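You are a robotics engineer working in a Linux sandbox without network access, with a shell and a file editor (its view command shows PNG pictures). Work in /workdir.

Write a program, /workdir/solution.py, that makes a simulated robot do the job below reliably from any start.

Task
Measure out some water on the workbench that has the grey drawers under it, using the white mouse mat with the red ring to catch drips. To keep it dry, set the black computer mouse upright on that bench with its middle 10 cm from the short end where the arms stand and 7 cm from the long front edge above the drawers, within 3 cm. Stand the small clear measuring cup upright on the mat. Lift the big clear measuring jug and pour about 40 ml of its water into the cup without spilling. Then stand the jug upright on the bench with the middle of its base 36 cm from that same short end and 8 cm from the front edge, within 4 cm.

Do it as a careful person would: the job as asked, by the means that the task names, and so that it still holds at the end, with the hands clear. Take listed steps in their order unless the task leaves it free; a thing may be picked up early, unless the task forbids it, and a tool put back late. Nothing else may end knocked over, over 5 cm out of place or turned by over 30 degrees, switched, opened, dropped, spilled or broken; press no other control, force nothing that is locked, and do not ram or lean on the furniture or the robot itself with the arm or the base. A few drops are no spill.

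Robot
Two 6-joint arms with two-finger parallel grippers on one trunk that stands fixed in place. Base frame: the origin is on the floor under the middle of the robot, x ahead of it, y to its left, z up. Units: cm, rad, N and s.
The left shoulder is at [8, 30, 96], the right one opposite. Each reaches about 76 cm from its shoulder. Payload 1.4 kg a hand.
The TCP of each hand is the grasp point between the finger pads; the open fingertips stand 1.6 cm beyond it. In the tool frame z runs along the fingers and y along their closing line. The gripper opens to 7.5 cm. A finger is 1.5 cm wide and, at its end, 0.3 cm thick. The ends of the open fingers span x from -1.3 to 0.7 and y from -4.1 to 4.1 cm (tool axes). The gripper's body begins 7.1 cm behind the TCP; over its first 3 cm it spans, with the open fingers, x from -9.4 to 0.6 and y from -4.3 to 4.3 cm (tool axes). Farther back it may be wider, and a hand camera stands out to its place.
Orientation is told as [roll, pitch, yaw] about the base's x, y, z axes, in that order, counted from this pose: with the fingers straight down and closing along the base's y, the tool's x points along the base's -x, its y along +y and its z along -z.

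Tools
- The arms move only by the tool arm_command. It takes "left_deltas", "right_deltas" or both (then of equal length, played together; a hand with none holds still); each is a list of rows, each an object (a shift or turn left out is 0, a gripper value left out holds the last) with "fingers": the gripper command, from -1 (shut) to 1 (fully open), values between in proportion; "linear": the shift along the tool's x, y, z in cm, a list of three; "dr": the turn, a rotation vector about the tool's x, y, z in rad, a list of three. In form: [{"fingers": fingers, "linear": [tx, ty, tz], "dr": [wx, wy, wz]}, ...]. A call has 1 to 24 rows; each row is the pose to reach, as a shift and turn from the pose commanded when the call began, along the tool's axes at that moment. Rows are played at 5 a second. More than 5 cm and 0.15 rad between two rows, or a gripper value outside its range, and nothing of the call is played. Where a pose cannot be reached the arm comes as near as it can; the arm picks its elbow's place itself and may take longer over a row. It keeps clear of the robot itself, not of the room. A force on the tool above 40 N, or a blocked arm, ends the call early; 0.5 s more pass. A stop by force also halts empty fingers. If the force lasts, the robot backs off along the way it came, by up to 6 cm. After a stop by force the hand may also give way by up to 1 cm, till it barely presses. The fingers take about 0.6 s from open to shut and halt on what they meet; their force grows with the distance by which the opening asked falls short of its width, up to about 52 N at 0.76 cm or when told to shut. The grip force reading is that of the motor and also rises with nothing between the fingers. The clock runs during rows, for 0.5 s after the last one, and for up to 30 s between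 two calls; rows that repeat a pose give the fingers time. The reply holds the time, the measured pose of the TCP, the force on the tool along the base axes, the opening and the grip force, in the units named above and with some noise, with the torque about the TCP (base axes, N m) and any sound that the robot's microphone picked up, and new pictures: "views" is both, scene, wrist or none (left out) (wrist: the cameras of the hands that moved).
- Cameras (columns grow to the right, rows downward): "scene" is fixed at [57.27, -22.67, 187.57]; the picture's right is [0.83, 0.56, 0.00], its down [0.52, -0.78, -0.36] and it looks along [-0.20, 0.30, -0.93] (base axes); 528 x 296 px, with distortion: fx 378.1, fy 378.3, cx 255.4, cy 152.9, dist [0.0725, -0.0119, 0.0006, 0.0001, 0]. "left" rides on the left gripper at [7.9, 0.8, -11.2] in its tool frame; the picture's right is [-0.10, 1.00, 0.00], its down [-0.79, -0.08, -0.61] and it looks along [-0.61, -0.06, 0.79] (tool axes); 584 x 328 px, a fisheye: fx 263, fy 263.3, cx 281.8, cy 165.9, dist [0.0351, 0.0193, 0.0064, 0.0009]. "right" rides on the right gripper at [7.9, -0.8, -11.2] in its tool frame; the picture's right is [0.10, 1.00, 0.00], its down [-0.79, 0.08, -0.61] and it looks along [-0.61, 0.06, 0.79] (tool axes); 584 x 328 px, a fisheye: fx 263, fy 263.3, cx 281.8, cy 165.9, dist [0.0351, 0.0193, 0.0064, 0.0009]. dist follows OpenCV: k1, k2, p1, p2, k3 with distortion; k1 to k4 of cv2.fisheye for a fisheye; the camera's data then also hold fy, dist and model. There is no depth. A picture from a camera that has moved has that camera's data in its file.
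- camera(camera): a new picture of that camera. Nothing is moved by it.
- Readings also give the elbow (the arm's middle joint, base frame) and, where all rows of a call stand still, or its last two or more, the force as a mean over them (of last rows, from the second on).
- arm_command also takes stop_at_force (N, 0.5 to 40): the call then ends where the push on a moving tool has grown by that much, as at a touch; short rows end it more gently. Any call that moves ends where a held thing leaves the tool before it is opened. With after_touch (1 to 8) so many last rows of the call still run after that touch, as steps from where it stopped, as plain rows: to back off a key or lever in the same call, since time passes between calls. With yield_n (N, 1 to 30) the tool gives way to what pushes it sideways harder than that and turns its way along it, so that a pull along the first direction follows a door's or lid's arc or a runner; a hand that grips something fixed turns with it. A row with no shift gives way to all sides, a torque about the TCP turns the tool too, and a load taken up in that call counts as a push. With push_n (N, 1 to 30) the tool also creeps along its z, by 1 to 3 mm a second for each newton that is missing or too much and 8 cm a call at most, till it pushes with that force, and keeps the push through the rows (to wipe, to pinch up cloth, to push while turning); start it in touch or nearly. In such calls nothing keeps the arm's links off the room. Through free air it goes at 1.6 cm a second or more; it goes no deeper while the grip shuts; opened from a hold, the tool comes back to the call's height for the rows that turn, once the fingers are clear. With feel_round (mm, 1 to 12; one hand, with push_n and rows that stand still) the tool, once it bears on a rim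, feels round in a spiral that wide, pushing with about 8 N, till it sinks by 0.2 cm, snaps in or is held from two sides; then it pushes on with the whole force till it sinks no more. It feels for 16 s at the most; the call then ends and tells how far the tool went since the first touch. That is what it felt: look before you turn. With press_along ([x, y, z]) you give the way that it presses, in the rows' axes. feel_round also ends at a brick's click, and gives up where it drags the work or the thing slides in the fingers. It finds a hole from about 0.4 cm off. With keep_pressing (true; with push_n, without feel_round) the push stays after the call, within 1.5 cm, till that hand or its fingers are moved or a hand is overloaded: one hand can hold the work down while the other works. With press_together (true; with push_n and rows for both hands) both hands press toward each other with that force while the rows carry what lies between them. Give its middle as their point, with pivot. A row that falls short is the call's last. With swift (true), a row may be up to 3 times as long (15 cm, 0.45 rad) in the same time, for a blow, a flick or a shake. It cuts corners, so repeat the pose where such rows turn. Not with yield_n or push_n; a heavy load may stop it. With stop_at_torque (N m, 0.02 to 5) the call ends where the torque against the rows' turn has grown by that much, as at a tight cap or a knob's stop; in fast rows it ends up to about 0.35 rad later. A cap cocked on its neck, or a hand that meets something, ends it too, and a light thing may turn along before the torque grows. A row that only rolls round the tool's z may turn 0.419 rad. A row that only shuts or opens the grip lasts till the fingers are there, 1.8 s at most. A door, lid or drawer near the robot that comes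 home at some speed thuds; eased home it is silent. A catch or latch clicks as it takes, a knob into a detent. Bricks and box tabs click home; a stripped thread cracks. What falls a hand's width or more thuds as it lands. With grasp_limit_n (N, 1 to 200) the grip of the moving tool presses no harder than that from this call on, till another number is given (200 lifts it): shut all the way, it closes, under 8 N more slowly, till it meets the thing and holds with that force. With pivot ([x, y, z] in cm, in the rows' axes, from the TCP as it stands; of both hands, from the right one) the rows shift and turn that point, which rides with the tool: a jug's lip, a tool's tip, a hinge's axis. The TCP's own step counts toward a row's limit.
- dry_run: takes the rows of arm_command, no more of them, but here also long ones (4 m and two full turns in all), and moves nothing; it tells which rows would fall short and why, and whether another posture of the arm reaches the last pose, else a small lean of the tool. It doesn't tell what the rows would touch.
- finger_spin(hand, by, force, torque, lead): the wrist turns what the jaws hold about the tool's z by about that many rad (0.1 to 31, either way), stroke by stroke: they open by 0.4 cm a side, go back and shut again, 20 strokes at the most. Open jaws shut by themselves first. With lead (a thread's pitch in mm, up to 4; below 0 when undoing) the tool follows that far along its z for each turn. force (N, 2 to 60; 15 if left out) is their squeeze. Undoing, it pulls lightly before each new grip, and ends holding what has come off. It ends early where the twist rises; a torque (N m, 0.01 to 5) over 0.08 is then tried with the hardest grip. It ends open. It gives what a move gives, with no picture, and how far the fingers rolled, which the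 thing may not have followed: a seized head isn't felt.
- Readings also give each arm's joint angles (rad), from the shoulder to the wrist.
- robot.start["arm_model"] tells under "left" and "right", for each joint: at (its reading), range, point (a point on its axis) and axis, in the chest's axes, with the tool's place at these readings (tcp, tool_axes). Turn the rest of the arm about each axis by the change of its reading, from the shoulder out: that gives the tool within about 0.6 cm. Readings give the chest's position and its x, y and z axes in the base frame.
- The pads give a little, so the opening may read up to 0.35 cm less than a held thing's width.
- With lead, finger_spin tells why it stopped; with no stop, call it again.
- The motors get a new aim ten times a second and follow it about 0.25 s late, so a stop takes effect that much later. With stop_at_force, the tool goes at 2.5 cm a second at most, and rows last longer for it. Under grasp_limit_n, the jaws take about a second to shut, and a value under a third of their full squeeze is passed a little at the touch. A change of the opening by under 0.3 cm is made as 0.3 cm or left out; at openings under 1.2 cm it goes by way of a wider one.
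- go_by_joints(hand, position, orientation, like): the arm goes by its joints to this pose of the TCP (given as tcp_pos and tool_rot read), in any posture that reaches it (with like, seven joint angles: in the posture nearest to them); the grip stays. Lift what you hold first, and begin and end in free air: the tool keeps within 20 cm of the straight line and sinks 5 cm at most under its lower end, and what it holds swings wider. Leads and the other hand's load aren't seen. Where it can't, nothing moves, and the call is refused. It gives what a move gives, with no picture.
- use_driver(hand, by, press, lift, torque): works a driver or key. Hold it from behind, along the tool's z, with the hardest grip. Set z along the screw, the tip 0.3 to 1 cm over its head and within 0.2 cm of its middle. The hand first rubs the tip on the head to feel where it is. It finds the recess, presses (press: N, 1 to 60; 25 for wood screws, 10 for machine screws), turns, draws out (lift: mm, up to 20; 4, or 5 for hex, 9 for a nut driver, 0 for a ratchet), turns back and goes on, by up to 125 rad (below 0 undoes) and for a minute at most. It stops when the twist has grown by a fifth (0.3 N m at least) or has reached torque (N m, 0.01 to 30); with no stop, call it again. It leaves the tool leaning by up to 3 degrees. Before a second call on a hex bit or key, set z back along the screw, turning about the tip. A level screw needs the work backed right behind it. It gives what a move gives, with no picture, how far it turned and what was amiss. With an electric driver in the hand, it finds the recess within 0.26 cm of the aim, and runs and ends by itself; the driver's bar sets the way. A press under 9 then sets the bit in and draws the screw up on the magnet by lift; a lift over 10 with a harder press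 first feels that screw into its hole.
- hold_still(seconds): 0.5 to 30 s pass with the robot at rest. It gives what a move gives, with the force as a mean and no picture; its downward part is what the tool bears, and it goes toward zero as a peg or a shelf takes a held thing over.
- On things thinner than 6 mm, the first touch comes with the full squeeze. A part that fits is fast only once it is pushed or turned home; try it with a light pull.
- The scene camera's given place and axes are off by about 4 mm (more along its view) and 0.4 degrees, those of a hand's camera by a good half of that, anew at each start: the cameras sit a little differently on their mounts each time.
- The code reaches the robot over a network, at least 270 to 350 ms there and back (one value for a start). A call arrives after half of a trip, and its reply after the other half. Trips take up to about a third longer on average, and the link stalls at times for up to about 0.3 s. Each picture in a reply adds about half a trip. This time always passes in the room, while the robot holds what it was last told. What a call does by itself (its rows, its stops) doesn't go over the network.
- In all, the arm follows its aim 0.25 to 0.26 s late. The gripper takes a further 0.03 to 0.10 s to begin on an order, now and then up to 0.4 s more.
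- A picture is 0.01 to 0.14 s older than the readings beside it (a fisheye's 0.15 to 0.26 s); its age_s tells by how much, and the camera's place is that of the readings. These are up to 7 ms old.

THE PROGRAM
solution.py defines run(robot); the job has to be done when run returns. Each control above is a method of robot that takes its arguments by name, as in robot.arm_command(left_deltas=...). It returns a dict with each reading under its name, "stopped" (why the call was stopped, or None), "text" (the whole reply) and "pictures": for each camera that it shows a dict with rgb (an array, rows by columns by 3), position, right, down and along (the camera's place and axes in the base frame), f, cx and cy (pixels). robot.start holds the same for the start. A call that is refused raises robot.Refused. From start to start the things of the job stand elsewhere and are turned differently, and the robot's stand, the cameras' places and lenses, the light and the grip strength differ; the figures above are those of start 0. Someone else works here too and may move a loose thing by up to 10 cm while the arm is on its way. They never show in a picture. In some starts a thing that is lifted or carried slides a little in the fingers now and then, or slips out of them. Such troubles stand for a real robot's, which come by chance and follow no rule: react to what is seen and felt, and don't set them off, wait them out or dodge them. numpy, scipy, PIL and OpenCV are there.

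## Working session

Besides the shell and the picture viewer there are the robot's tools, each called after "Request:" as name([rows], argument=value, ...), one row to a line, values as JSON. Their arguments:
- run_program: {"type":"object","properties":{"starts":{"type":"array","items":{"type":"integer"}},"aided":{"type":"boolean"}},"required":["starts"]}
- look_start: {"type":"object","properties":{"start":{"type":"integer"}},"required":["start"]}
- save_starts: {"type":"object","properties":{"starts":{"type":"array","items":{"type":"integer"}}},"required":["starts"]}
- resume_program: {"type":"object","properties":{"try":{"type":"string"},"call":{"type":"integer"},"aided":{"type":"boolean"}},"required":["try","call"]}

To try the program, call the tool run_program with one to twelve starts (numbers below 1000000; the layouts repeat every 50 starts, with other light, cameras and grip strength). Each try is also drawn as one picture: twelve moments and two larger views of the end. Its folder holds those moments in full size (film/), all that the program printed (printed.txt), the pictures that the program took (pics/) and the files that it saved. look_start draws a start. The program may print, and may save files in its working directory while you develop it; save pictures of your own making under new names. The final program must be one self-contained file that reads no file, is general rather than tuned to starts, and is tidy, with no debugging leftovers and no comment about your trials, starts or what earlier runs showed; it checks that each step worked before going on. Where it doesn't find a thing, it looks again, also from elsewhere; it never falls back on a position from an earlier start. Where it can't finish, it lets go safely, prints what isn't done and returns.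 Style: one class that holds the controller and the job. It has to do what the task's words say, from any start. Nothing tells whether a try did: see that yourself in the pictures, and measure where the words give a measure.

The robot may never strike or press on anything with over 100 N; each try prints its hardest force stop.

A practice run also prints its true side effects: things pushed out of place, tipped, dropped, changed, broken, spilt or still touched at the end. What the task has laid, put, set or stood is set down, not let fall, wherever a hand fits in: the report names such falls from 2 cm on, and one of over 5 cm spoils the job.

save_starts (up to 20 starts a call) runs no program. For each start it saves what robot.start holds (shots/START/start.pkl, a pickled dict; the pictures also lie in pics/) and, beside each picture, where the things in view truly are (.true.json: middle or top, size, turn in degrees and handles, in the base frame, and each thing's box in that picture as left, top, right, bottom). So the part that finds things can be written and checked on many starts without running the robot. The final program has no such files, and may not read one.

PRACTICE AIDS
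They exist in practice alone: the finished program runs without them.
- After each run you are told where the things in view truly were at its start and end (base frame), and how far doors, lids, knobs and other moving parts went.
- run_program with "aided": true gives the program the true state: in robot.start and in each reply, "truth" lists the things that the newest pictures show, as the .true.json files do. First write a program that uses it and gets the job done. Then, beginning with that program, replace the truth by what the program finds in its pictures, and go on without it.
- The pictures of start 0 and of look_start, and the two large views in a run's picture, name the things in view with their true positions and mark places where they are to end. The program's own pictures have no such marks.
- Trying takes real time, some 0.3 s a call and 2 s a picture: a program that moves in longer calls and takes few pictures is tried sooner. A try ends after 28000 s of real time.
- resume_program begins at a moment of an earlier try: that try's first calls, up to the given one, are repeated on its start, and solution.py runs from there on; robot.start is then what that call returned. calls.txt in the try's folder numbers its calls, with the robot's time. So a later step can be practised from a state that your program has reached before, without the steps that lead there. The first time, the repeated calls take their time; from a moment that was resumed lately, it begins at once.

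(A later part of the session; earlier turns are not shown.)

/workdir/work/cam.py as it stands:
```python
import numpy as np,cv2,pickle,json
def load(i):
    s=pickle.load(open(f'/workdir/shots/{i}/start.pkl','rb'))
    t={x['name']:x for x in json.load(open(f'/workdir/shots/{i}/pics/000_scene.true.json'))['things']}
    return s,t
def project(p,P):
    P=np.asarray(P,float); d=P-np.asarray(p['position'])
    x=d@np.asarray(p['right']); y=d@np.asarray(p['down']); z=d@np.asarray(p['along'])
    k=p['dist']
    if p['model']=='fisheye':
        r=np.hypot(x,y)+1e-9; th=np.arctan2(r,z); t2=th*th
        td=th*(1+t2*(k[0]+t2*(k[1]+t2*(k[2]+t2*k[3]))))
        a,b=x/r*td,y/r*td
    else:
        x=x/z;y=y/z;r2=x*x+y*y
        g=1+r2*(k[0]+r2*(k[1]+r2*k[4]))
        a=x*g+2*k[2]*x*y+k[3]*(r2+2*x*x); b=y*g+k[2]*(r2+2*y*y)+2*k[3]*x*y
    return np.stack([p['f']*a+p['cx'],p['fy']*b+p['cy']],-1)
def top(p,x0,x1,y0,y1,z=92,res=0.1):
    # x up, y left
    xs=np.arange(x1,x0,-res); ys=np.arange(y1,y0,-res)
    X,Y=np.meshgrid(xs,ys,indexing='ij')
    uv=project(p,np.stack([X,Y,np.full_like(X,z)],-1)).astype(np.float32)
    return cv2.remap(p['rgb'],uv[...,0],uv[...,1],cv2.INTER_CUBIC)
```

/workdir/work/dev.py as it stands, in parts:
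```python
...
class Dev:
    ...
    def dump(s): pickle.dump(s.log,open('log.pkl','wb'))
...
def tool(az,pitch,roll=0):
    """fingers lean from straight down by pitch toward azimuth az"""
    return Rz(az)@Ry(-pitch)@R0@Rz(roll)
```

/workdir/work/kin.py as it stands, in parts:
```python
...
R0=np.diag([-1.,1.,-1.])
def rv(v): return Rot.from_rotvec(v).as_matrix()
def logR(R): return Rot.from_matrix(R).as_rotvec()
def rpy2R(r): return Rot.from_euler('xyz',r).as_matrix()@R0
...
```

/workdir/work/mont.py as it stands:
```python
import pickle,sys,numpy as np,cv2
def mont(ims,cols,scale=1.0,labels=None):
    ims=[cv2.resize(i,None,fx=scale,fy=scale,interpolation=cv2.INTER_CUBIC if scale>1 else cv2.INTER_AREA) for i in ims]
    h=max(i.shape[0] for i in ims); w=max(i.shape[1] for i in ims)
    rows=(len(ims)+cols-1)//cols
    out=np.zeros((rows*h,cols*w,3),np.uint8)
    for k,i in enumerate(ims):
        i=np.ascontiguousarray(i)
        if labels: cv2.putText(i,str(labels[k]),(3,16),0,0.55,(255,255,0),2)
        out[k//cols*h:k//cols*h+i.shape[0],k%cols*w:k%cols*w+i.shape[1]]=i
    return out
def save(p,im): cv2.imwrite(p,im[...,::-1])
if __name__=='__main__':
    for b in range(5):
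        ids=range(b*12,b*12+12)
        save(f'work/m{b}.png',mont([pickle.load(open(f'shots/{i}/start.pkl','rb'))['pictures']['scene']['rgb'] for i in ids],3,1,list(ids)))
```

View /workdir/work/a.png

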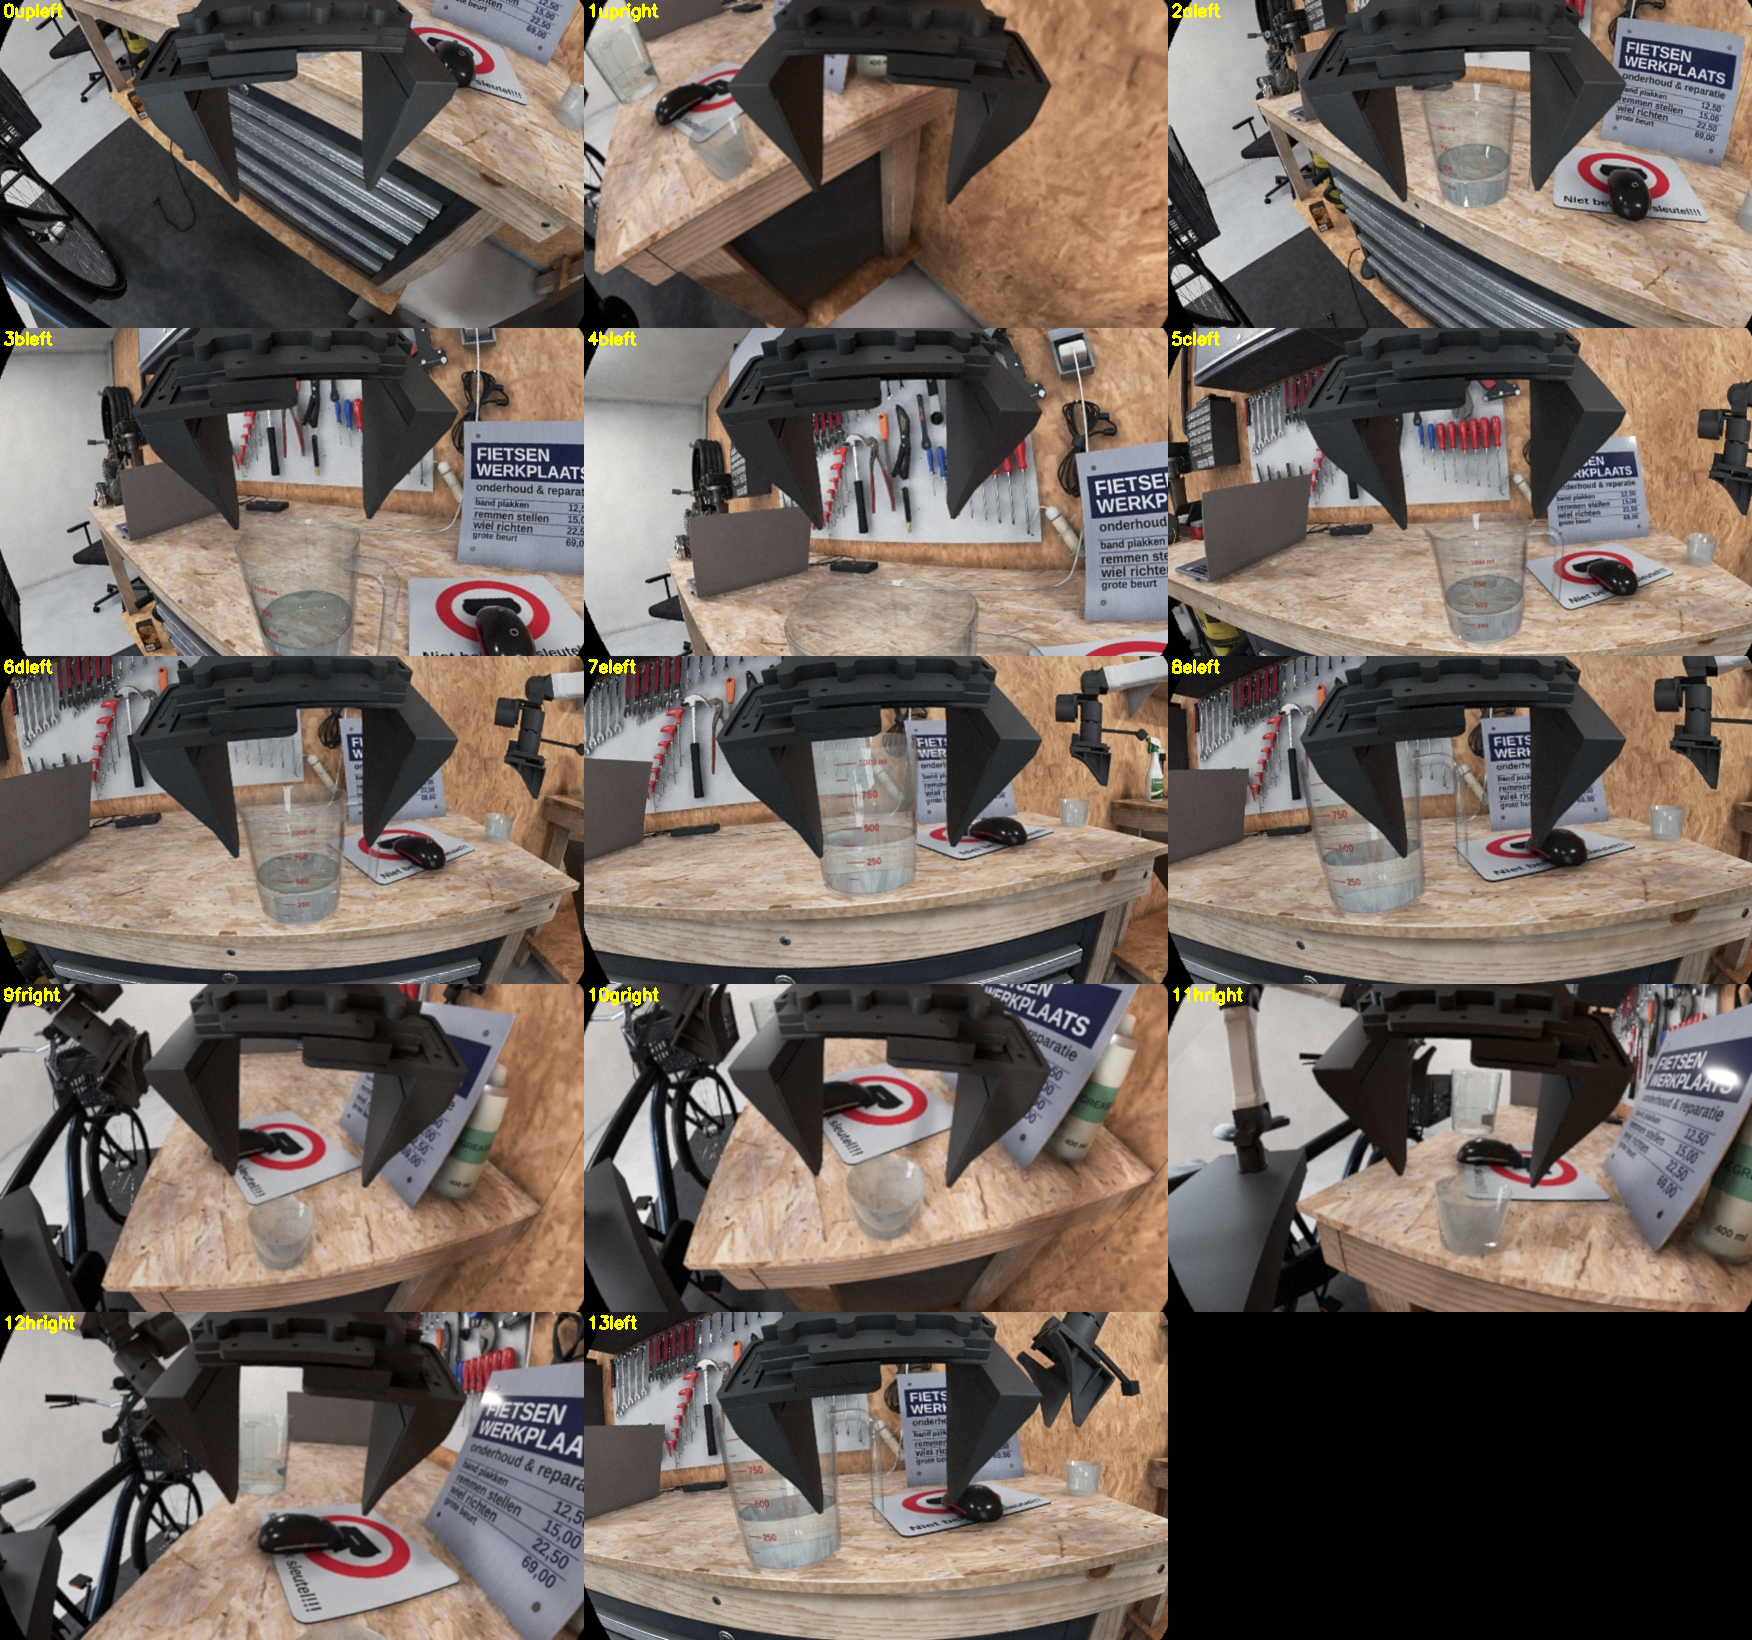

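View /workdir/runs/005_start0/film.png

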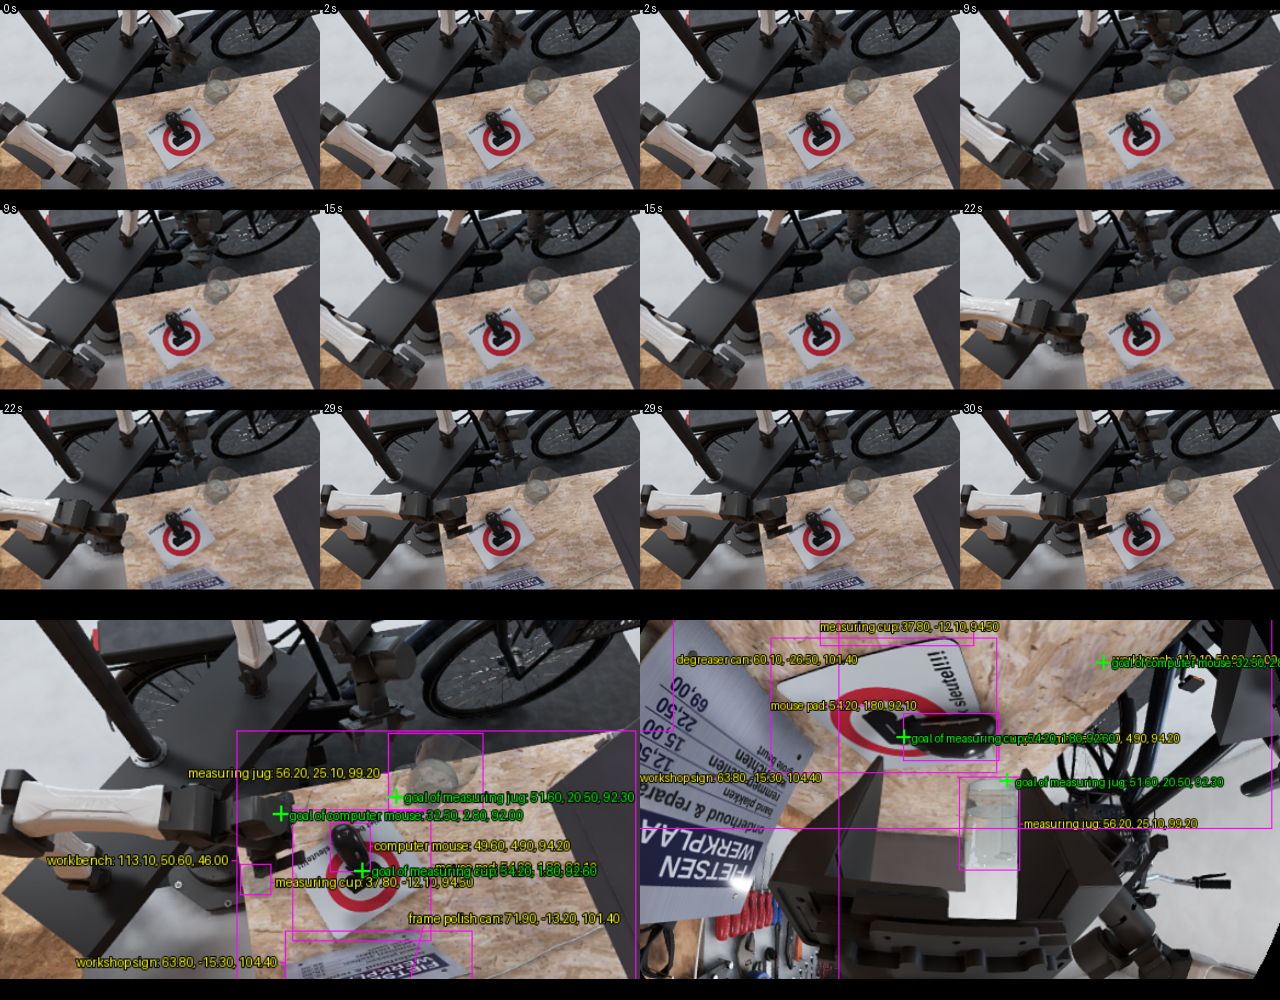

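```bash
cd /workdir/work; python3 -c "
import pickle
from mont import *
L=pickle.load(open('../runs/005_start0/log.pkl','rb'))
def g(k,n): return L[k][2]['pictures'][n]['rgb'][::-1,::-1]
ims=[g(3,'left')[168:328,220:420],g(5,'left')[168:328,230:430],g(8,'left')[80:270,120:340],g(7,'left')[70:260,200:400],g(10,'right')[130:290,200:400],g(11,'right')[130:290,200:400]]
save('a.png',mont(ims,3,3))
"; cat ../runs/005_start0/pics/011_left.json;  cat ../runs/005_start0/pics/017_left.json
```

```text
{"position": [31.52, 33.62, 103.35], "right": [0.6275, 0.776, 0.0636], "down": [0.0625, -0.1316, 0.9894], "along": [0.7761, -0.6168, -0.131], "f": 263.0, "cx": 281.8, "cy": 165.9, "fy": 263.3, "dist": [0.0351, 0.0193, 0.0064, 0.0009], "model": "fisheye", "age_s": 0.211}{"position": [31.5, 33.59, 103.33], "right": [0.6276, 0.7759, 0.0634], "down": [0.0631, -0.1319, 0.9893], "along": [0.7759, -0.6169, -0.1317], "f": 263.0, "cx": 281.8, "cy": 165.9, "fy": 263.3, "dist": [0.0351, 0.0193, 0.0064, 0.0009], "model": "fisheye", "age_s": 0.184}
```

View /workdir/work/a.png

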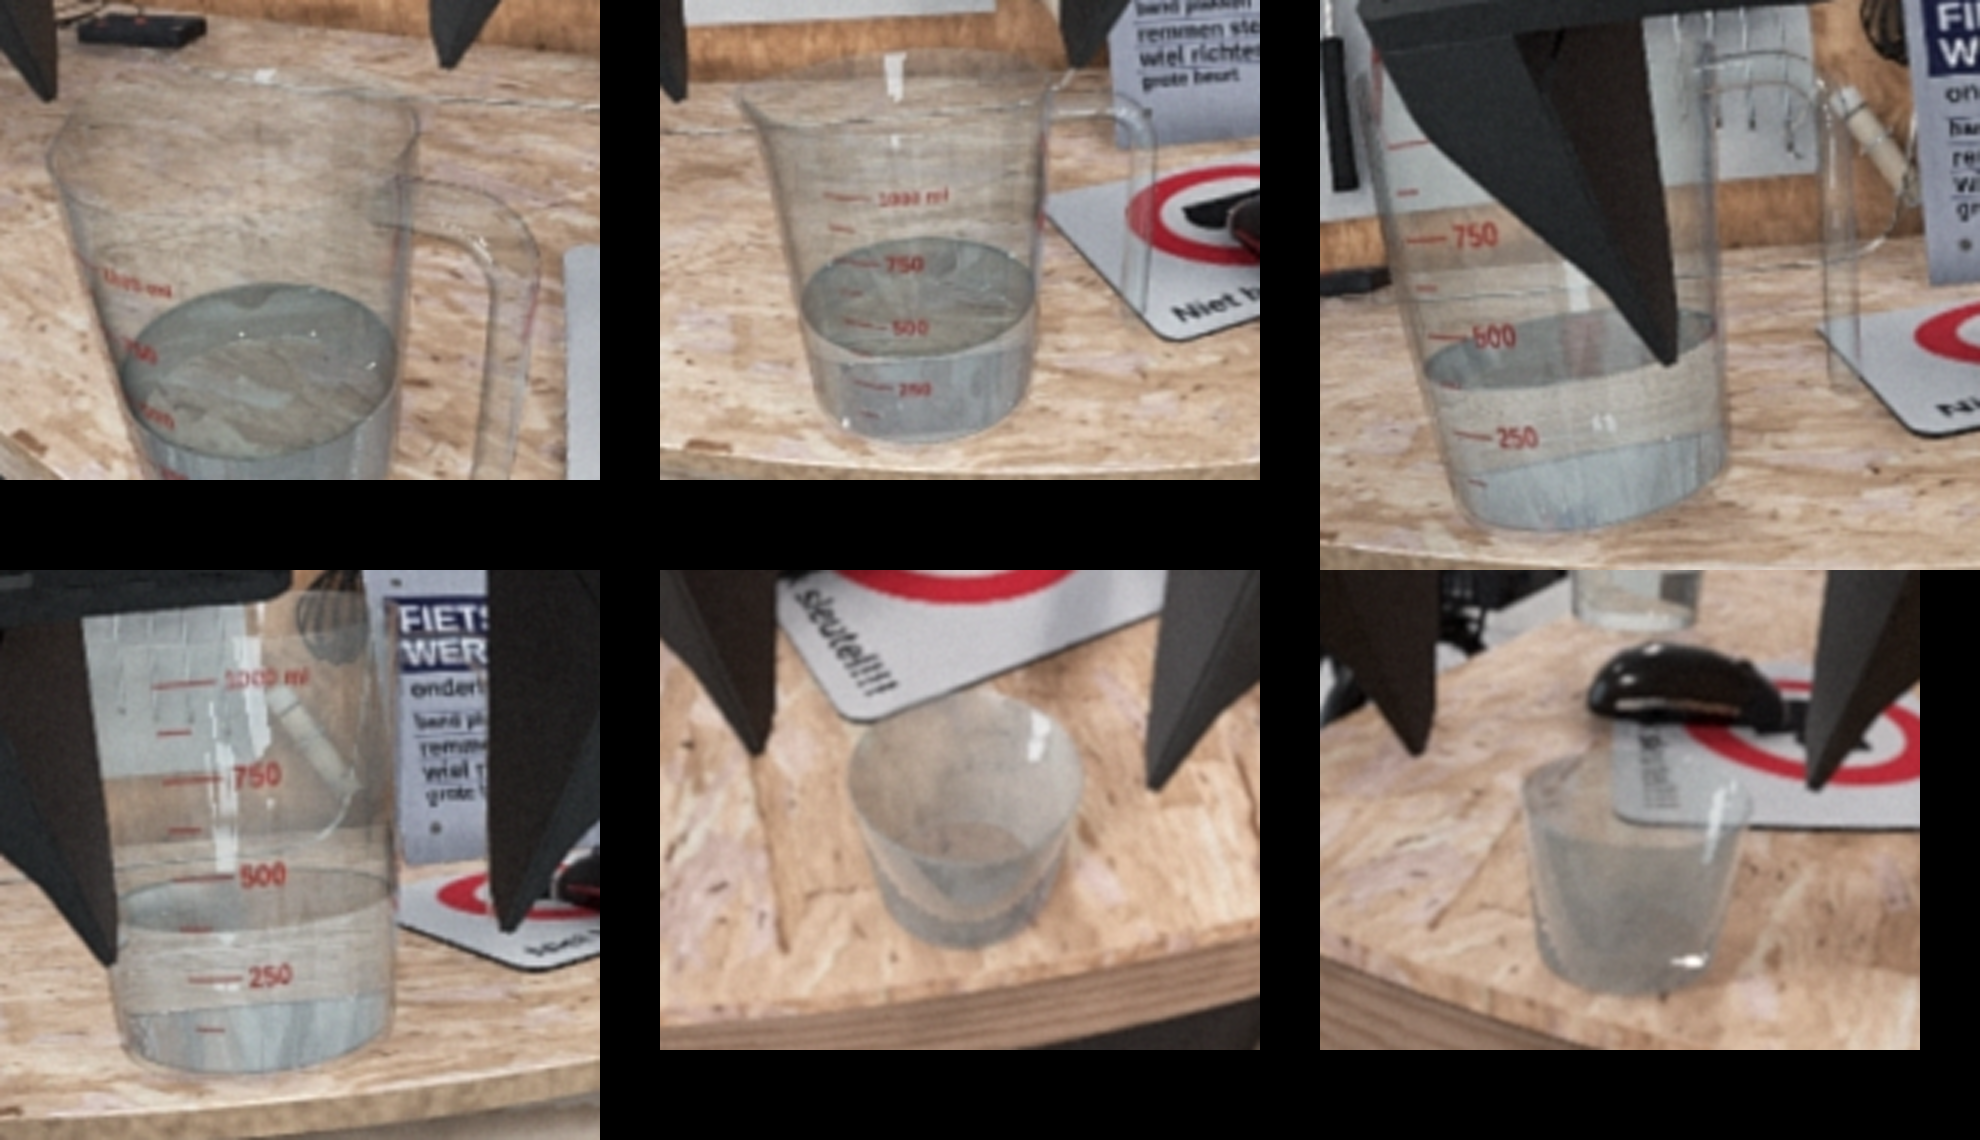

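```bash
cd /workdir/work; cat > loc.py <<'E'
import numpy as np,cv2
from kin import *
class Cam:
    _rays={}
    def __init__(s,p):
        s.rgb=p['rgb']; s.p=np.array(p['position'],float)
        s.R=Rot.from_matrix(np.array([p['right'],p['down'],p['along']],float).T).as_matrix()
        s.f=np.array([p['f'],p['fy']]); s.c=np.array([p['cx'],p['cy']]); s.k=np.array(p['dist'],float); s.fish=p['model']=='fisheye'
        s.p0=s.p.copy(); s.R0=s.R.copy()
    def lens(s,d):
        x,y,z=d[...,0],d[...,1],d[...,2];k=s.k
        if s.fish:
            r=np.hypot(x,y)+1e-9; th=np.arctan2(r,z); t2=th*th
            g=th*(1+t2*(k[0]+t2*(k[1]+t2*(k[2]+t2*k[3]))))/r
            a,b=x*g,y*g
        else:
            x=x/z;y=y/z;r2=np.minimum(x*x+y*y,2.5)
            g=1+r2*(k[0]+r2*(k[1]+r2*k[4]))
            a=x*g+2*k[2]*x*y+k[3]*(r2+2*x*x); b=y*g+k[2]*(r2+2*y*y)+2*k[3]*x*y
        return np.stack([a,b],-1)*s.f+s.c
    def project(s,P): return s.lens((np.asarray(P,float)-s.p)@s.R)
    def unlens(s,uv):
        uv=np.asarray(uv,float); a=(uv-s.c)/s.f;k=s.k
        if s.fish:
            r=np.linalg.norm(a,axis=-1)+1e-9; th=r.copy()
            for _ in range(8):
                t2=th*th; th=th-(th*(1+t2*(k[0]+t2*(k[1]+t2*(k[2]+t2*k[3]))))-r)/(1+t2*(3*k[0]+t2*(5*k[1]+t2*(7*k[2]+9*t2*k[3]))))
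            return np.concatenate([a*(np.sin(th)/r)[...,None],np.cos(th)[...,None]],-1)
        d=np.concatenate([a,np.ones(a.shape[:-1]+(1,))],-1)
        for _ in range(10): d[...,:2]-=(s.lens(d)-uv)/s.f
        return d/np.linalg.norm(d,axis=-1,keepdims=True)
    def rays(s):
        key=(tuple(s.f),tuple(s.c))
        if key not in s._rays:
            h,w=s.rgb.shape[:2]; s._rays[key]=s.unlens(np.stack(np.meshgrid(np.arange(w),np.arange(h)),-1))
        return s._rays[key]
    def hit(s,uv,z):
        d=s.unlens(uv)@s.R.T; return s.p+d*((z-s.p[2])/d[...,2])[...,None]
def sample(im,uv,interp=cv2.INTER_LINEAR):
    uv=uv.astype(np.float32); return cv2.remap(im,uv[...,0],uv[...,1],interp)
def loggray(rgb): return np.log(rgb.astype(np.float32).mean(2)+12)
def band(g,m,a,b):
    m=m.astype(np.float32)
    G=lambda s:cv2.GaussianBlur(g*m,(0,0),s)/(cv2.GaussianBlur(m,(0,0),s)+1e-4)
    return (G(a)-G(b))*m
def locate(c,scene,corner,ang,dbg=None):
    h,w=c.rgb.shape[:2]; gi=loggray(c.rgb); gs=loggray(scene.rgb)
    free=cv2.erode((cv2.GaussianBlur(c.rgb.max(2),(0,0),1.5)>75).astype(np.uint8),np.ones((3,3)))>0
    U=np.array([np.cos(ang),np.sin(ang)]);V=np.array([U[1],-U[0]])
    for it,(srch,sig,hp) in enumerate([(34,1.6,20),(10,1.3,14),(4,1.0,12),(3,1.0,12)]):
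        d=c.rays()@c.R.T; t=(92-c.p[2])/np.minimum(d[...,2],-1e-3); P=c.p+d*t[...,None]
        uv=scene.project(P); q=P[...,:2]-corner; u=q@U; v=q@V
        ok=(d[...,2]<-0.12)&(t<70)&(u>0.7)&(v>0.7)&(v<45)&(uv>1).all(-1)&(uv[...,0]<526)&(uv[...,1]<294)
        S=sample(gs,uv,cv2.INTER_CUBIC); ok&=S>np.log(70)
        A=np.clip(band(S,ok,sig*.7,6),-.1,.1); B=np.clip(band(gi,free,sig,6),-.1,.1)
        Bp=cv2.copyMakeBorder(B,srch,srch,srch,srch,cv2.BORDER_CONSTANT)
        X=[];Y=[];W=[]
        for y in range(hp,h-hp,hp):
            for x in range(hp+6,w-hp-6,hp):
                sl=np.s_[y-hp:y+hp+1,x-hp:x+hp+1]
                if ok[sl].mean()<0.6 or not ok[y,x]: continue
                r=cv2.matchTemplate(Bp[y-hp:y+hp+1+2*srch,x-hp:x+hp+1+2*srch],A[sl],cv2.TM_CCOEFF_NORMED)
                _,m,_,(i,j)=cv2.minMaxLoc(r)
                if m<0.45 or i in(0,2*srch) or j in(0,2*srch): continue
                di=.5*(r[j,i-1]-r[j,i+1])/(r[j,i-1]-2*m+r[j,i+1]-1e-9); dj=.5*(r[j-1,i]-r[j+1,i])/(r[j-1,i]-2*m+r[j+1,i]-1e-9)
                X.append(P[y,x]);Y.append([x+i-srch+di,y+j-srch+dj]);W.append(m)
        if len(X)<6: return None
        X=np.array(X);Y=np.array(Y);W=np.array(W)**2
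        if it==0:
            e=Y-c.project(X); dd=np.linalg.norm(e[:,None]-e[None],axis=2); b=((dd<8)*W).sum(1).argmax(); keep=dd[b]<16
            X,Y,W=X[keep],Y[keep],W[keep]
        for sc in ([30,10,5,3,2,2,2] if it==0 else [4,2,1,1,1,1]):
            d=(X-c.p)@c.R; f0=c.lens(d); e=Y-f0
            J=np.stack([(c.lens((X-c.p-1e-4*a)@c.R)-f0) for a in np.eye(3)]+[(c.lens((X-c.p)@(rv(1e-4*a)@c.R))-f0) for a in np.eye(3)],-1)/1e-4
            wt=W/(1+(e**2).sum(1)/sc**2)
            pr=np.r_[[1/1.5**2]*3,[1/.08**2]*3]; x0=np.r_[c.p-c.p0,logR(c.R@c.R0.T)]
            H=np.einsum('n,nki,nkj->ij',wt,J,J)+np.diag(pr); dx=np.linalg.solve(H,np.einsum('n,nki,nk->i',wt,J,e)-pr*x0)
            c.p=c.p+dx[:3]; c.R=rv(dx[3:])@c.R
        e=np.linalg.norm(Y-c.project(X),axis=1)
    if dbg is not None: dbg.append((A,B,Y,e))
    return (e<1.2).sum(),len(e),np.median(e),np.sqrt(np.diag(np.linalg.inv(H)))
E
cat > t1.py <<'E'
import pickle,time
from loc import *; from cam import load; from mont import *
s,t=load(0); scene=Cam(s['pictures']['scene'])
L=pickle.load(open('../runs/005_start0/log.pkl','rb'))
np.set_printoptions(precision=2,suppress=True,linewidth=200)
dbg=[];out={}
for k,(tag,cm,r) in enumerate(L[:-1]):
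    for n,p in r['pictures'].items():
        if n=='scene': continue
        c=Cam(p); t0=time.time(); res=locate(c,scene,np.array([20.8,0.]),np.pi/4,dbg)
        if res is None: print(k,n,None); continue
        dR=c.R@c.R0.T; tcp=np.array(r[n+'_tcp_pos']); Rt=rpy2R(r[n+'_tool_rot'])
        print(k,n,res[:3],'dcam',c.p-c.p0,'rot',logR(dR)/D,'rot tool',Rt.T@logR(dR)/D,'dtcp',c.p+dR@(tcp-c.p0)-tcp,'sd',res[3][:3],res[3][3:]/D,round(time.time()-t0,2))
        out[k]=c
pickle.dump(out,open('c5.pkl','wb'))
ims=[]
for A,B,Y,e in dbg[:9]:
    im=np.clip(np.stack([A,B,B],-1)*1200+128,0,255).astype(np.uint8)
    for y,ee in zip(Y,e): cv2.circle(im,(int(y[0]),int(y[1])),2,(0,255,0) if ee<1.2 else (255,0,0),-1)
    ims.append(im[::-1,::-1])
save('a.png',mont(ims,3))
E
python3 t1.py
```

```text
0 left (np.int64(77), 110, np.float64(0.6364917284564762)) dcam [-0.49  0.27  0.89] rot [ 0.66  1.37 -2.58] rot tool [-0.7   1.37  2.57] dtcp [-0.8   0.05  0.69] sd [0.12 0.12 0.14] [0.21 0.2  0.16] 0.4
1 right (np.int64(83), 97, np.float64(0.5263285123482294)) dcam [-1.24 -0.49  0.31] rot [ 1.23 -1.85 -1.23] rot tool [-1.14 -1.85  1.31] dtcp [-0.89 -0.46  0.61] sd [0.13 0.13 0.14] [0.21 0.21 0.17] 0.32
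2 left (np.int64(131), 207, np.float64(0.7791638471293071)) dcam [-0.84  0.31  0.75] rot [ 1.71  1.78 -2.02] rot tool [-0.76  1.78  2.53] dtcp [-1.1   0.12  0.36] sd [0.09 0.08 0.09] [0.14 0.14 0.1 ] 0.39
3 left (np.int64(110), 156, np.float64(0.7171029654936047)) dcam [-1.29  0.7  -0.22] rot [ 2.1   0.71 -1.9 ] rot tool [-0.3   0.71  2.81] dtcp [-1.36  0.38 -0.42] sd [0.08 0.13 0.1 ] [0.13 0.16 0.12] 0.36
4 left (np.int64(67), 84, np.float64(0.374317558297811)) dcam [-1.48  0.27 -0.16] rot [ 2.51  0.97 -0.91] rot tool [-0.68  0.96  2.58] dtcp [-1.49  0.05 -0.43] sd [0.16 0.28 0.22] [0.25 0.3  0.31] 0.28
5 left (np.int64(131), 179, np.float64(0.5757968798598141)) dcam [-0.62  0.28  0.5 ] rot [ 1.5   0.88 -1.59] rot tool [0.51 1.5  1.74] dtcp [-0.87  0.03  0.13] sd [0.1  0.09 0.11] [0.14 0.15 0.1 ] 0.34
6 left (np.int64(112), 155, np.float64(0.5252110157140157)) dcam [-0.46  0.53  0.45] rot [ 0.99  0.66 -1.79] rot tool [0.76 1.14 1.65] dtcp [-0.79  0.32  0.19] sd [0.11 0.09 0.12] [0.16 0.16 0.11] 0.36
7 left (np.int64(67), 96, np.float64(0.6072375067198752)) dcam [-0.4   0.36  0.22] rot [ 1.03  0.37 -1.76] rot tool [0.89 1.   1.58] dtcp [-0.73  0.13 -0.02] sd [0.11 0.09 0.13] [0.2  0.18 0.17] 0.33
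8 left (np.int64(111), 149, np.float64(0.5273485819811113)) dcam [-0.63  0.55  0.3 ] rot [ 1.95  0.63 -1.56] rot tool [0.22 1.65 1.97] dtcp [-0.89  0.35 -0.1 ] sd [0.05 0.05 0.08] [0.14 0.15 0.09] 0.35
9 right (np.int64(171), 217, np.float64(0.4622054304159173)) dcam [-1.28 -0.47  0.32] rot [ 1.74 -1.01 -0.79] rot tool [-0.69 -1.74  1.08] dtcp [-1.06 -0.36  0.68] sd [0.07 0.07 0.06] [0.12 0.12 0.09] 0.36
10 right (np.int64(172), 223, np.float64(0.5149999906825233)) dcam [-1.19 -0.34  0.34] rot [ 1.59 -0.82 -0.98] rot tool [-0.76 -1.52  1.14] dtcp [-0.96 -0.22  0.62] sd [0.06 0.06 0.05] [0.12 0.12 0.08] 0.42
11 right (np.int64(137), 176, np.float64(0.49472038622490816)) dcam [-1.12 -0.58  0.4 ] rot [ 1.41 -0.86 -0.3 ] rot tool [ 0.19 -1.66  0.22] dtcp [-0.99 -0.5   0.78] sd [0.07 0.05 0.06] [0.13 0.12 0.11] 0.32
12 right (np.int64(164), 263, np.float64(0.9418945528332088)) dcam [-1.31 -0.63  0.16] rot [ 2.   -0.67 -0.46] rot tool [-0.49 -1.89  0.91] dtcp [-1.18 -0.55  0.6 ] sd [0.05 0.05 0.04] [0.1  0.09 0.08] 0.39
```

View /workdir/work/a.png

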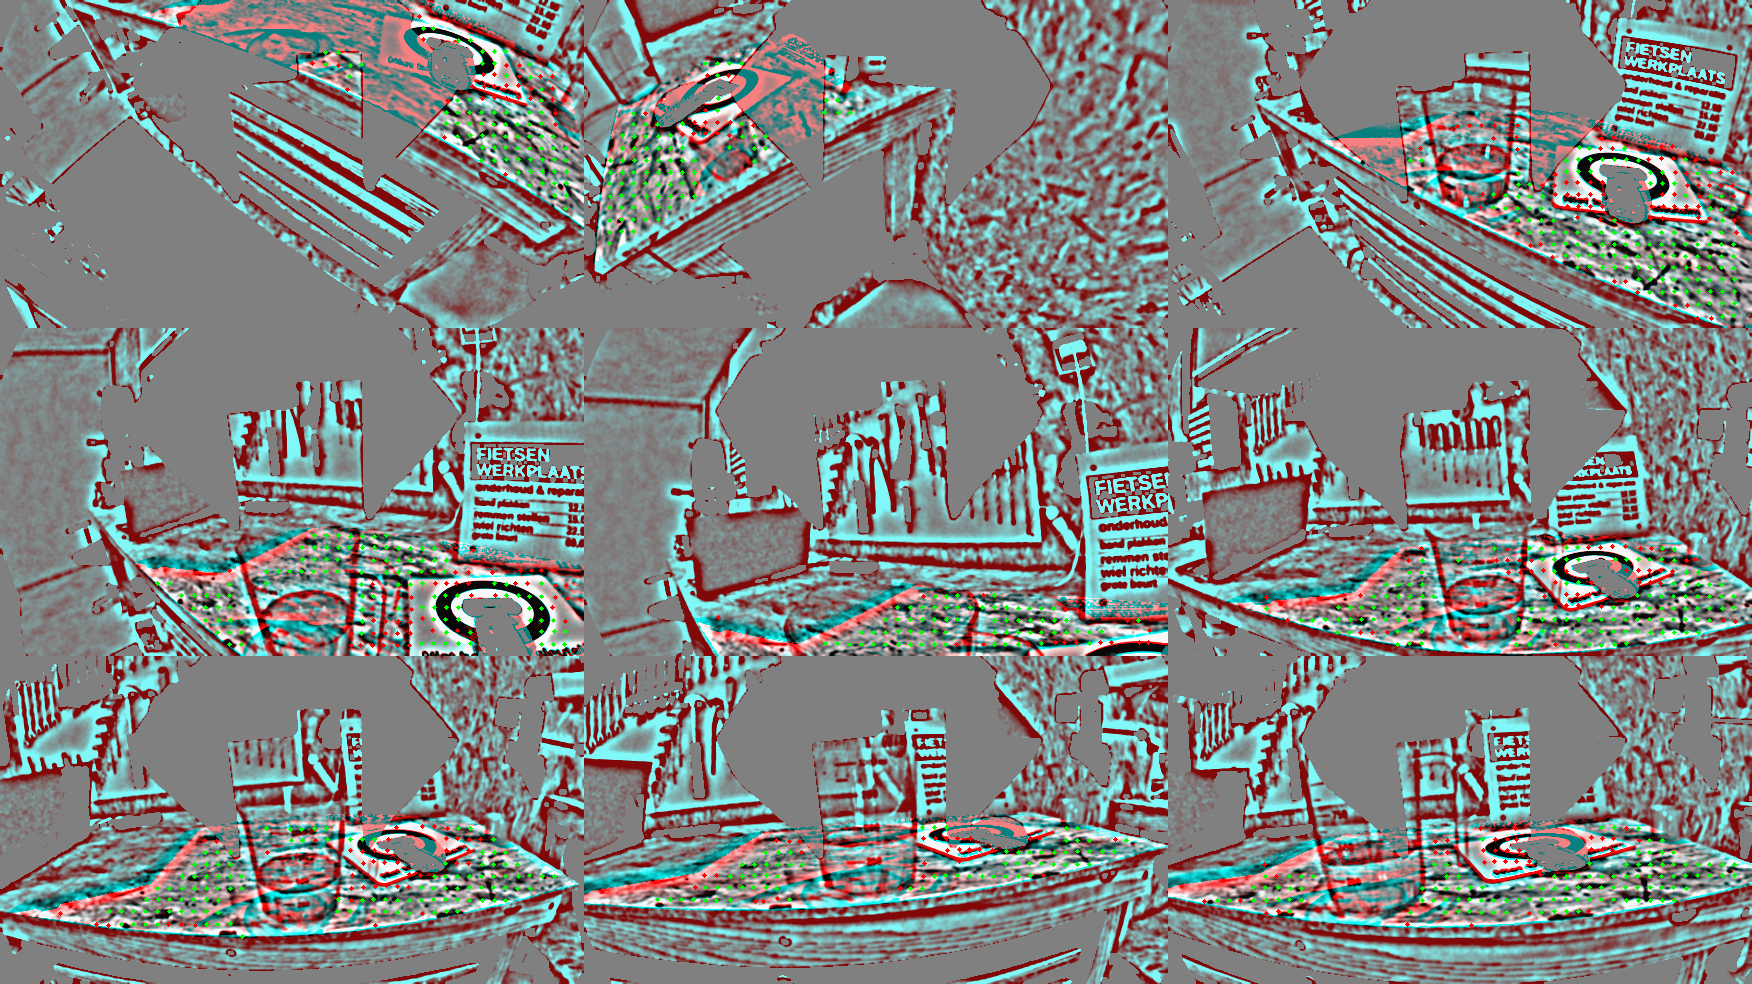

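```bash
cd /workdir/work; cat > t2.py <<'E'
import pickle
from loc import *; from mont import *
C=pickle.load(open('c5.pkl','rb'))
def tri(obs):
    A=np.zeros((3,3));b=np.zeros(3)
    for k,uv in obs:
        c=C[k]; d=c.R@c.unlens(np.array(uv,float)); M=np.eye(3)-np.outer(d,d);A+=M;b+=M@c.p
    return np.linalg.solve(A,b)
def ring(r,z,n=60): a=np.linspace(0,2*np.pi,n); return np.stack([r*np.cos(a),r*np.sin(a),0*a+z],1)
def show(k,o,yaw,curves,size=110,sc=5,zc=7):
    c=C[k]; T=lambda P:np.asarray(P,float)@Rz(yaw).T+o
    m=c.project(T([[-1,0,zc]]))[0]; x0,y0=int(m[0]-size),int(m[1]-size)
    im=cv2.warpAffine(c.rgb,np.array([[sc,0,-x0*sc],[0,sc,-y0*sc]],float),(2*size*sc,2*size*sc),flags=cv2.INTER_CUBIC)
    for cu in curves:
        for u in (c.project(T(cu))-[x0,y0])*sc: cv2.circle(im,(int(u[0]),int(u[1])),1,(0,255,0),-1)
    return im[::-1,::-1]
if __name__=='__main__':
    o=np.array([56.2+1.06-.6,25.1+1.06+.1,92])
    zs=np.linspace(2.5,12,20)
    cur=[ring(6,14.5),ring(5,0),ring(5.3,4.5),[[7.2,0,14.5]]]+[np.stack([0*zs+x,0*zs+y,zs],1) for x in(-8.9,-10.1) for y in (-1,1)]
    save('a.png',mont([show(k,o,np.pi/4,cur,100,3) for k in (2,3,5,6,7,8)],3))
E
python3 t2.py
```

```text
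(no output)
```

View /workdir/work/a.png

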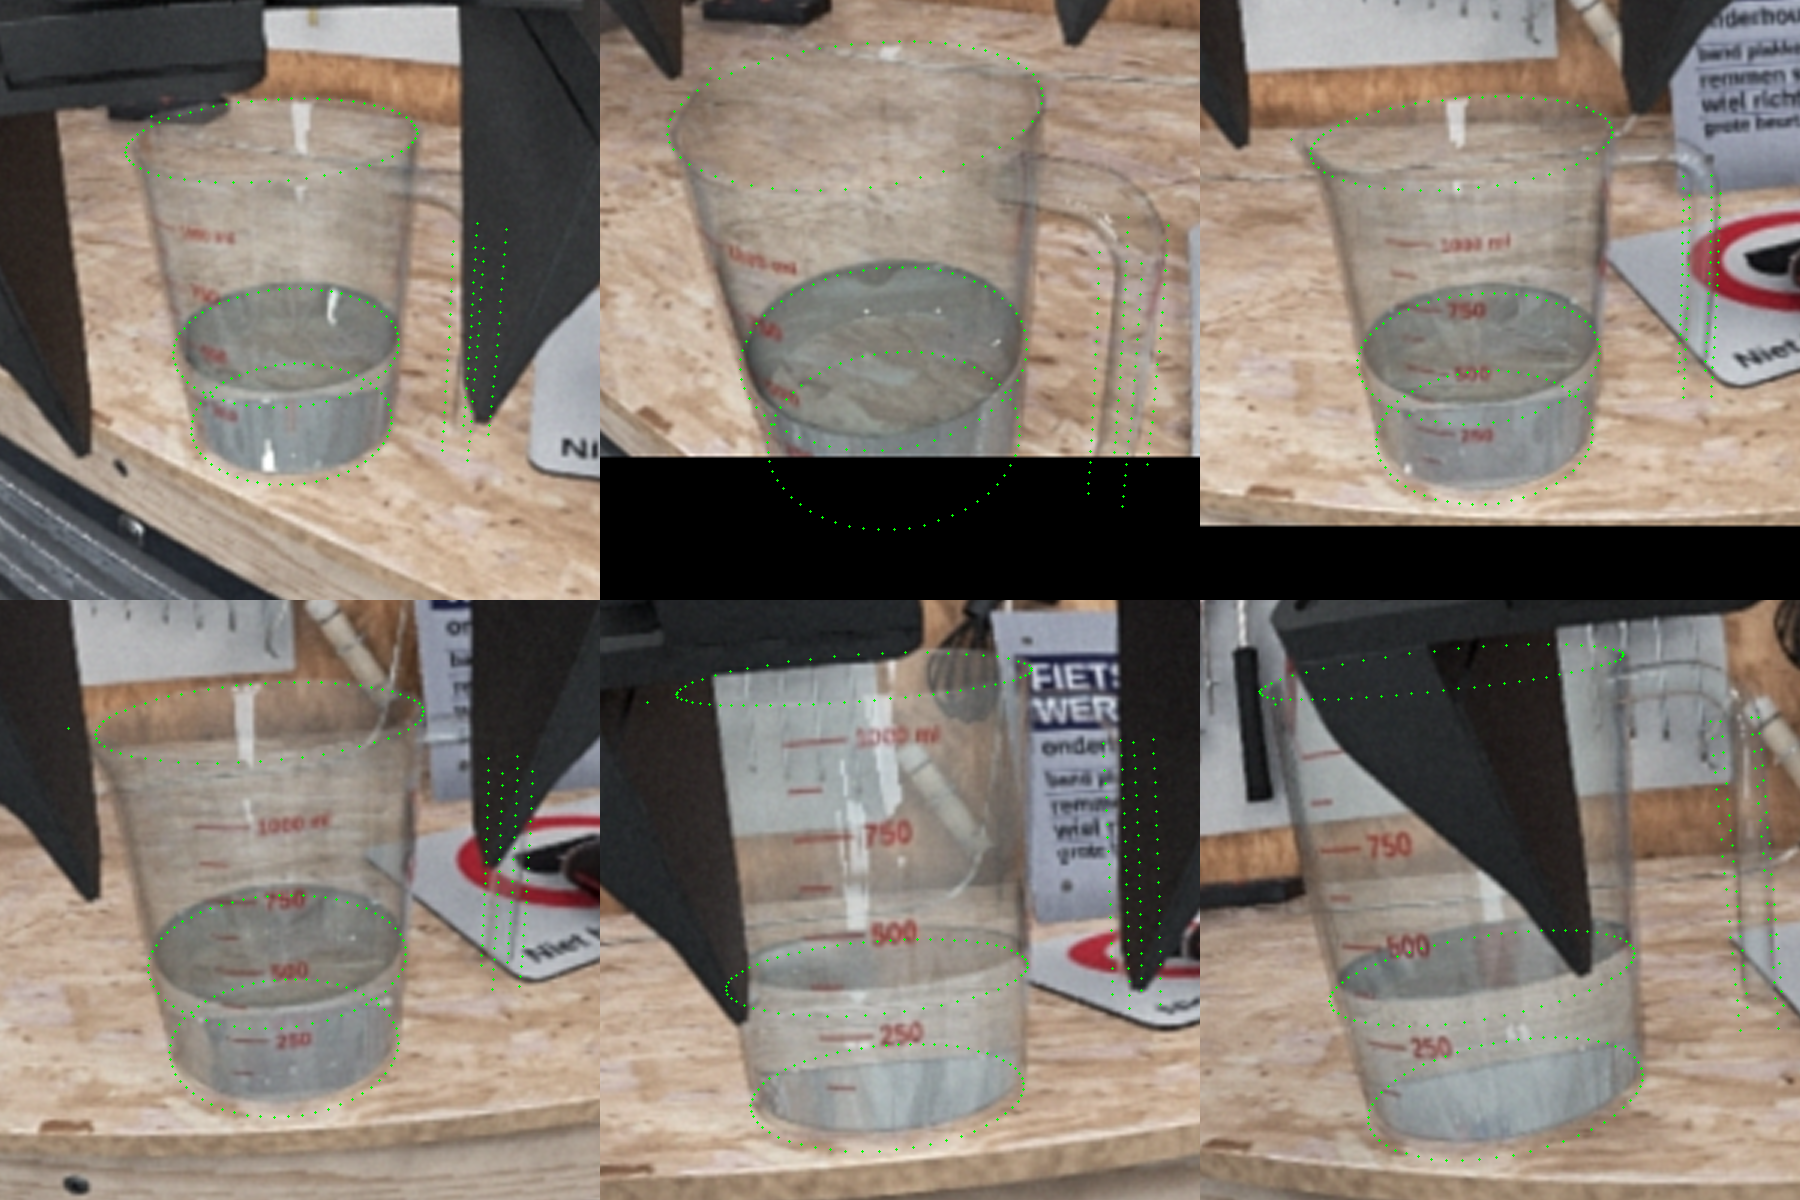

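```bash
cd /workdir/work; cat > t3.py <<'E'
from cam import load; from dev import *
np.set_printoptions(precision=2,suppress=True,linewidth=200)
g=np.arange(-6,6,.06); zs=np.arange(.25,14.5,.05)
X,Z=np.meshgrid(g,zs,indexing='ij'); r=4.85+Z/14.5; W=2*np.sqrt(np.maximum(r*r-X*X,0))*.06*.05
for h in (3,4,4.8,5,6,12): print(h,W[Z<h].sum())
for th in range(50,82,2):
    a=th*D; print(th,[round(W[(-(X-lx)*np.sin(a)+(Z-14.5)*np.cos(a))<0].sum()) for lx in (5.85,7.1)])
s,t=load(0); k=Kin(s,'left')
for name,p,azs in (('near',[50.5,19.4,102],(-55,-45,-35)),('near4',[50.5,12.4,102],(-55,-45,-35)),('far',[60,31,102],(-55,-45,-35)),('far2',[67,37,102],(-55,-45,-35))):
    for az in azs:
        for pit in (50,60,75,90):
            q,e=k.ik(np.array(p,float),tool(az*D,pit*D),None,100); print(name,az,pit,q,round(e,2))
E
python3 t3.py
```

```text
3 216.61732525064934
4 298.11277910730837
4.8 364.90469946017186
5 381.8291853419199
6 467.7957223539015
12 1032.558693891027
50 [625, 492]
52 [582, 442]
54 [536, 392]
56 [488, 344]
58 [441, 298]
60 [395, 255]
62 [350, 214]
64 [308, 176]
66 [267, 141]
68 [228, 110]
70 [191, 81]
72 [157, 56]
74 [125, 35]
76 [95, 18]
78 [68, 7]
80 [45, 1]
near -55 50 [ 0.06  0.28  1.51  0.71  0.93 -0.68] 0.0
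near -55 60 [ 0.02  0.2   1.72  0.43  0.79 -0.6 ] 0.0
near -55 75 [-0.05  0.13  2.01 -0.11  0.62 -0.39] 0.0
near -55 90 [-0.09  0.22  2.25 -0.9   0.52 -0.  ] 0.0
near -45 50 [ 0.1   0.21  1.62  0.57  1.06 -0.49] 0.0
near -45 60 [ 0.05  0.12  1.84  0.28  0.95 -0.42] 0.0
near -45 75 [ 0.    0.06  2.13 -0.25  0.82 -0.25] 0.0
near -45 90 [-0.04  0.14  2.35 -0.91  0.75 -0.  ] 0.0
near -35 50 [ 0.13  0.16  1.69  0.48  1.21 -0.32] 0.0
near -35 60 [ 0.1   0.06  1.91  0.18  1.14 -0.27] 0.0
near -35 75 [ 0.06 -0.    2.2  -0.33  1.04 -0.16] 0.0
near -35 90 [ 0.03  0.07  2.42 -0.92  0.99 -0.  ] 0.0
near4 -55 50 [ 0.24  0.3   1.5   0.61  1.04 -0.51] 0.0
near4 -55 60 [ 0.2   0.21  1.73  0.31  0.93 -0.44] 0.0
near4 -55 75 [ 0.15  0.15  2.03 -0.23  0.79 -0.27] 0.0
near4 -55 90 [ 0.11  0.22  2.25 -0.9   0.72 -0.  ] 0.0
near4 -45 50 [ 0.28  0.24  1.58  0.51  1.19 -0.35] 0.0
near4 -45 60 [ 0.24  0.15  1.82  0.2   1.11 -0.29] 0.0
near4 -45 75 [ 0.2   0.09  2.11 -0.32  1.01 -0.17] 0.0
near4 -45 90 [ 0.18  0.16  2.33 -0.91  0.96 -0.  ] 0.0
near4 -35 50 [ 0.32  0.21  1.64  0.44  1.35 -0.19] 0.0
near4 -35 60 [ 0.3   0.11  1.87  0.13  1.3  -0.16] 0.0
near4 -35 75 [ 0.27  0.04  2.17 -0.36  1.24 -0.09] 0.0
near4 -35 90 [ 0.26  0.11  2.38 -0.92  1.21 -0.  ] 0.0
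far -55 50 [-0.19  0.93  0.43  1.32  0.8  -0.96] 0.0
far -55 60 [-0.23  0.72  0.91  0.94  0.64 -0.9 ] 0.0
far -55 75 [-0.28  0.58  1.34  0.35  0.42 -0.65] 0.0
far -55 90 [-0.32  0.6   1.68 -0.71  0.29 -0.  ] 0.0
far -45 50 [-0.17  0.7   0.88  0.96  0.9  -0.74] 0.0
far -45 60 [-0.21  0.56  1.2   0.62  0.76 -0.66] 0.0
far -45 75 [-0.26  0.46  1.57  0.03  0.58 -0.42] 0.0
far -45 90 [-0.29  0.51  1.83 -0.77  0.49 -0.  ] 0.0
far -35 50 [-0.14  0.58  1.08  0.76  1.02 -0.54] 0.0
far -35 60 [-0.18  0.46  1.38  0.42  0.91 -0.47] 0.0
far -35 75 [-0.23  0.38  1.72 -0.15  0.77 -0.28] 0.0
far -35 90 [-0.26  0.43  1.95 -0.81  0.7  -0.  ] 0.0
far2 -55 50 [-0.27  0.97  0.5   1.18  0.77 -0.99] 5.74
far2 -55 60 [-0.3   0.97  0.55  1.01  0.61 -0.91] 3.68
far2 -55 75 [-0.35  1.22  0.18  0.92  0.37 -0.72] 0.52
far2 -55 90 [-0.38  0.94  1.07 -0.45  0.23 -0.  ] 0.0
far2 -45 50 [-0.25  0.97  0.46  1.09  0.85 -0.79] 3.92
far2 -45 60 [-0.29  0.98  0.5   0.93  0.71 -0.72] 1.56
far2 -45 75 [-0.34  0.85  0.91  0.35  0.52 -0.49] 0.0
far2 -45 90 [-0.36  0.82  1.3  -0.55  0.42 -0.  ] 0.0
far2 -35 50 [-0.24  0.97  0.46  1.01  0.96 -0.61] 2.29
far2 -35 60 [-0.27  0.94  0.57  0.8   0.84 -0.54] 0.0
far2 -35 75 [-0.31  0.72  1.19  0.08  0.69 -0.33] 0.0
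far2 -35 90 [-0.34  0.72  1.48 -0.62  0.62 -0.  ] 0.0
```

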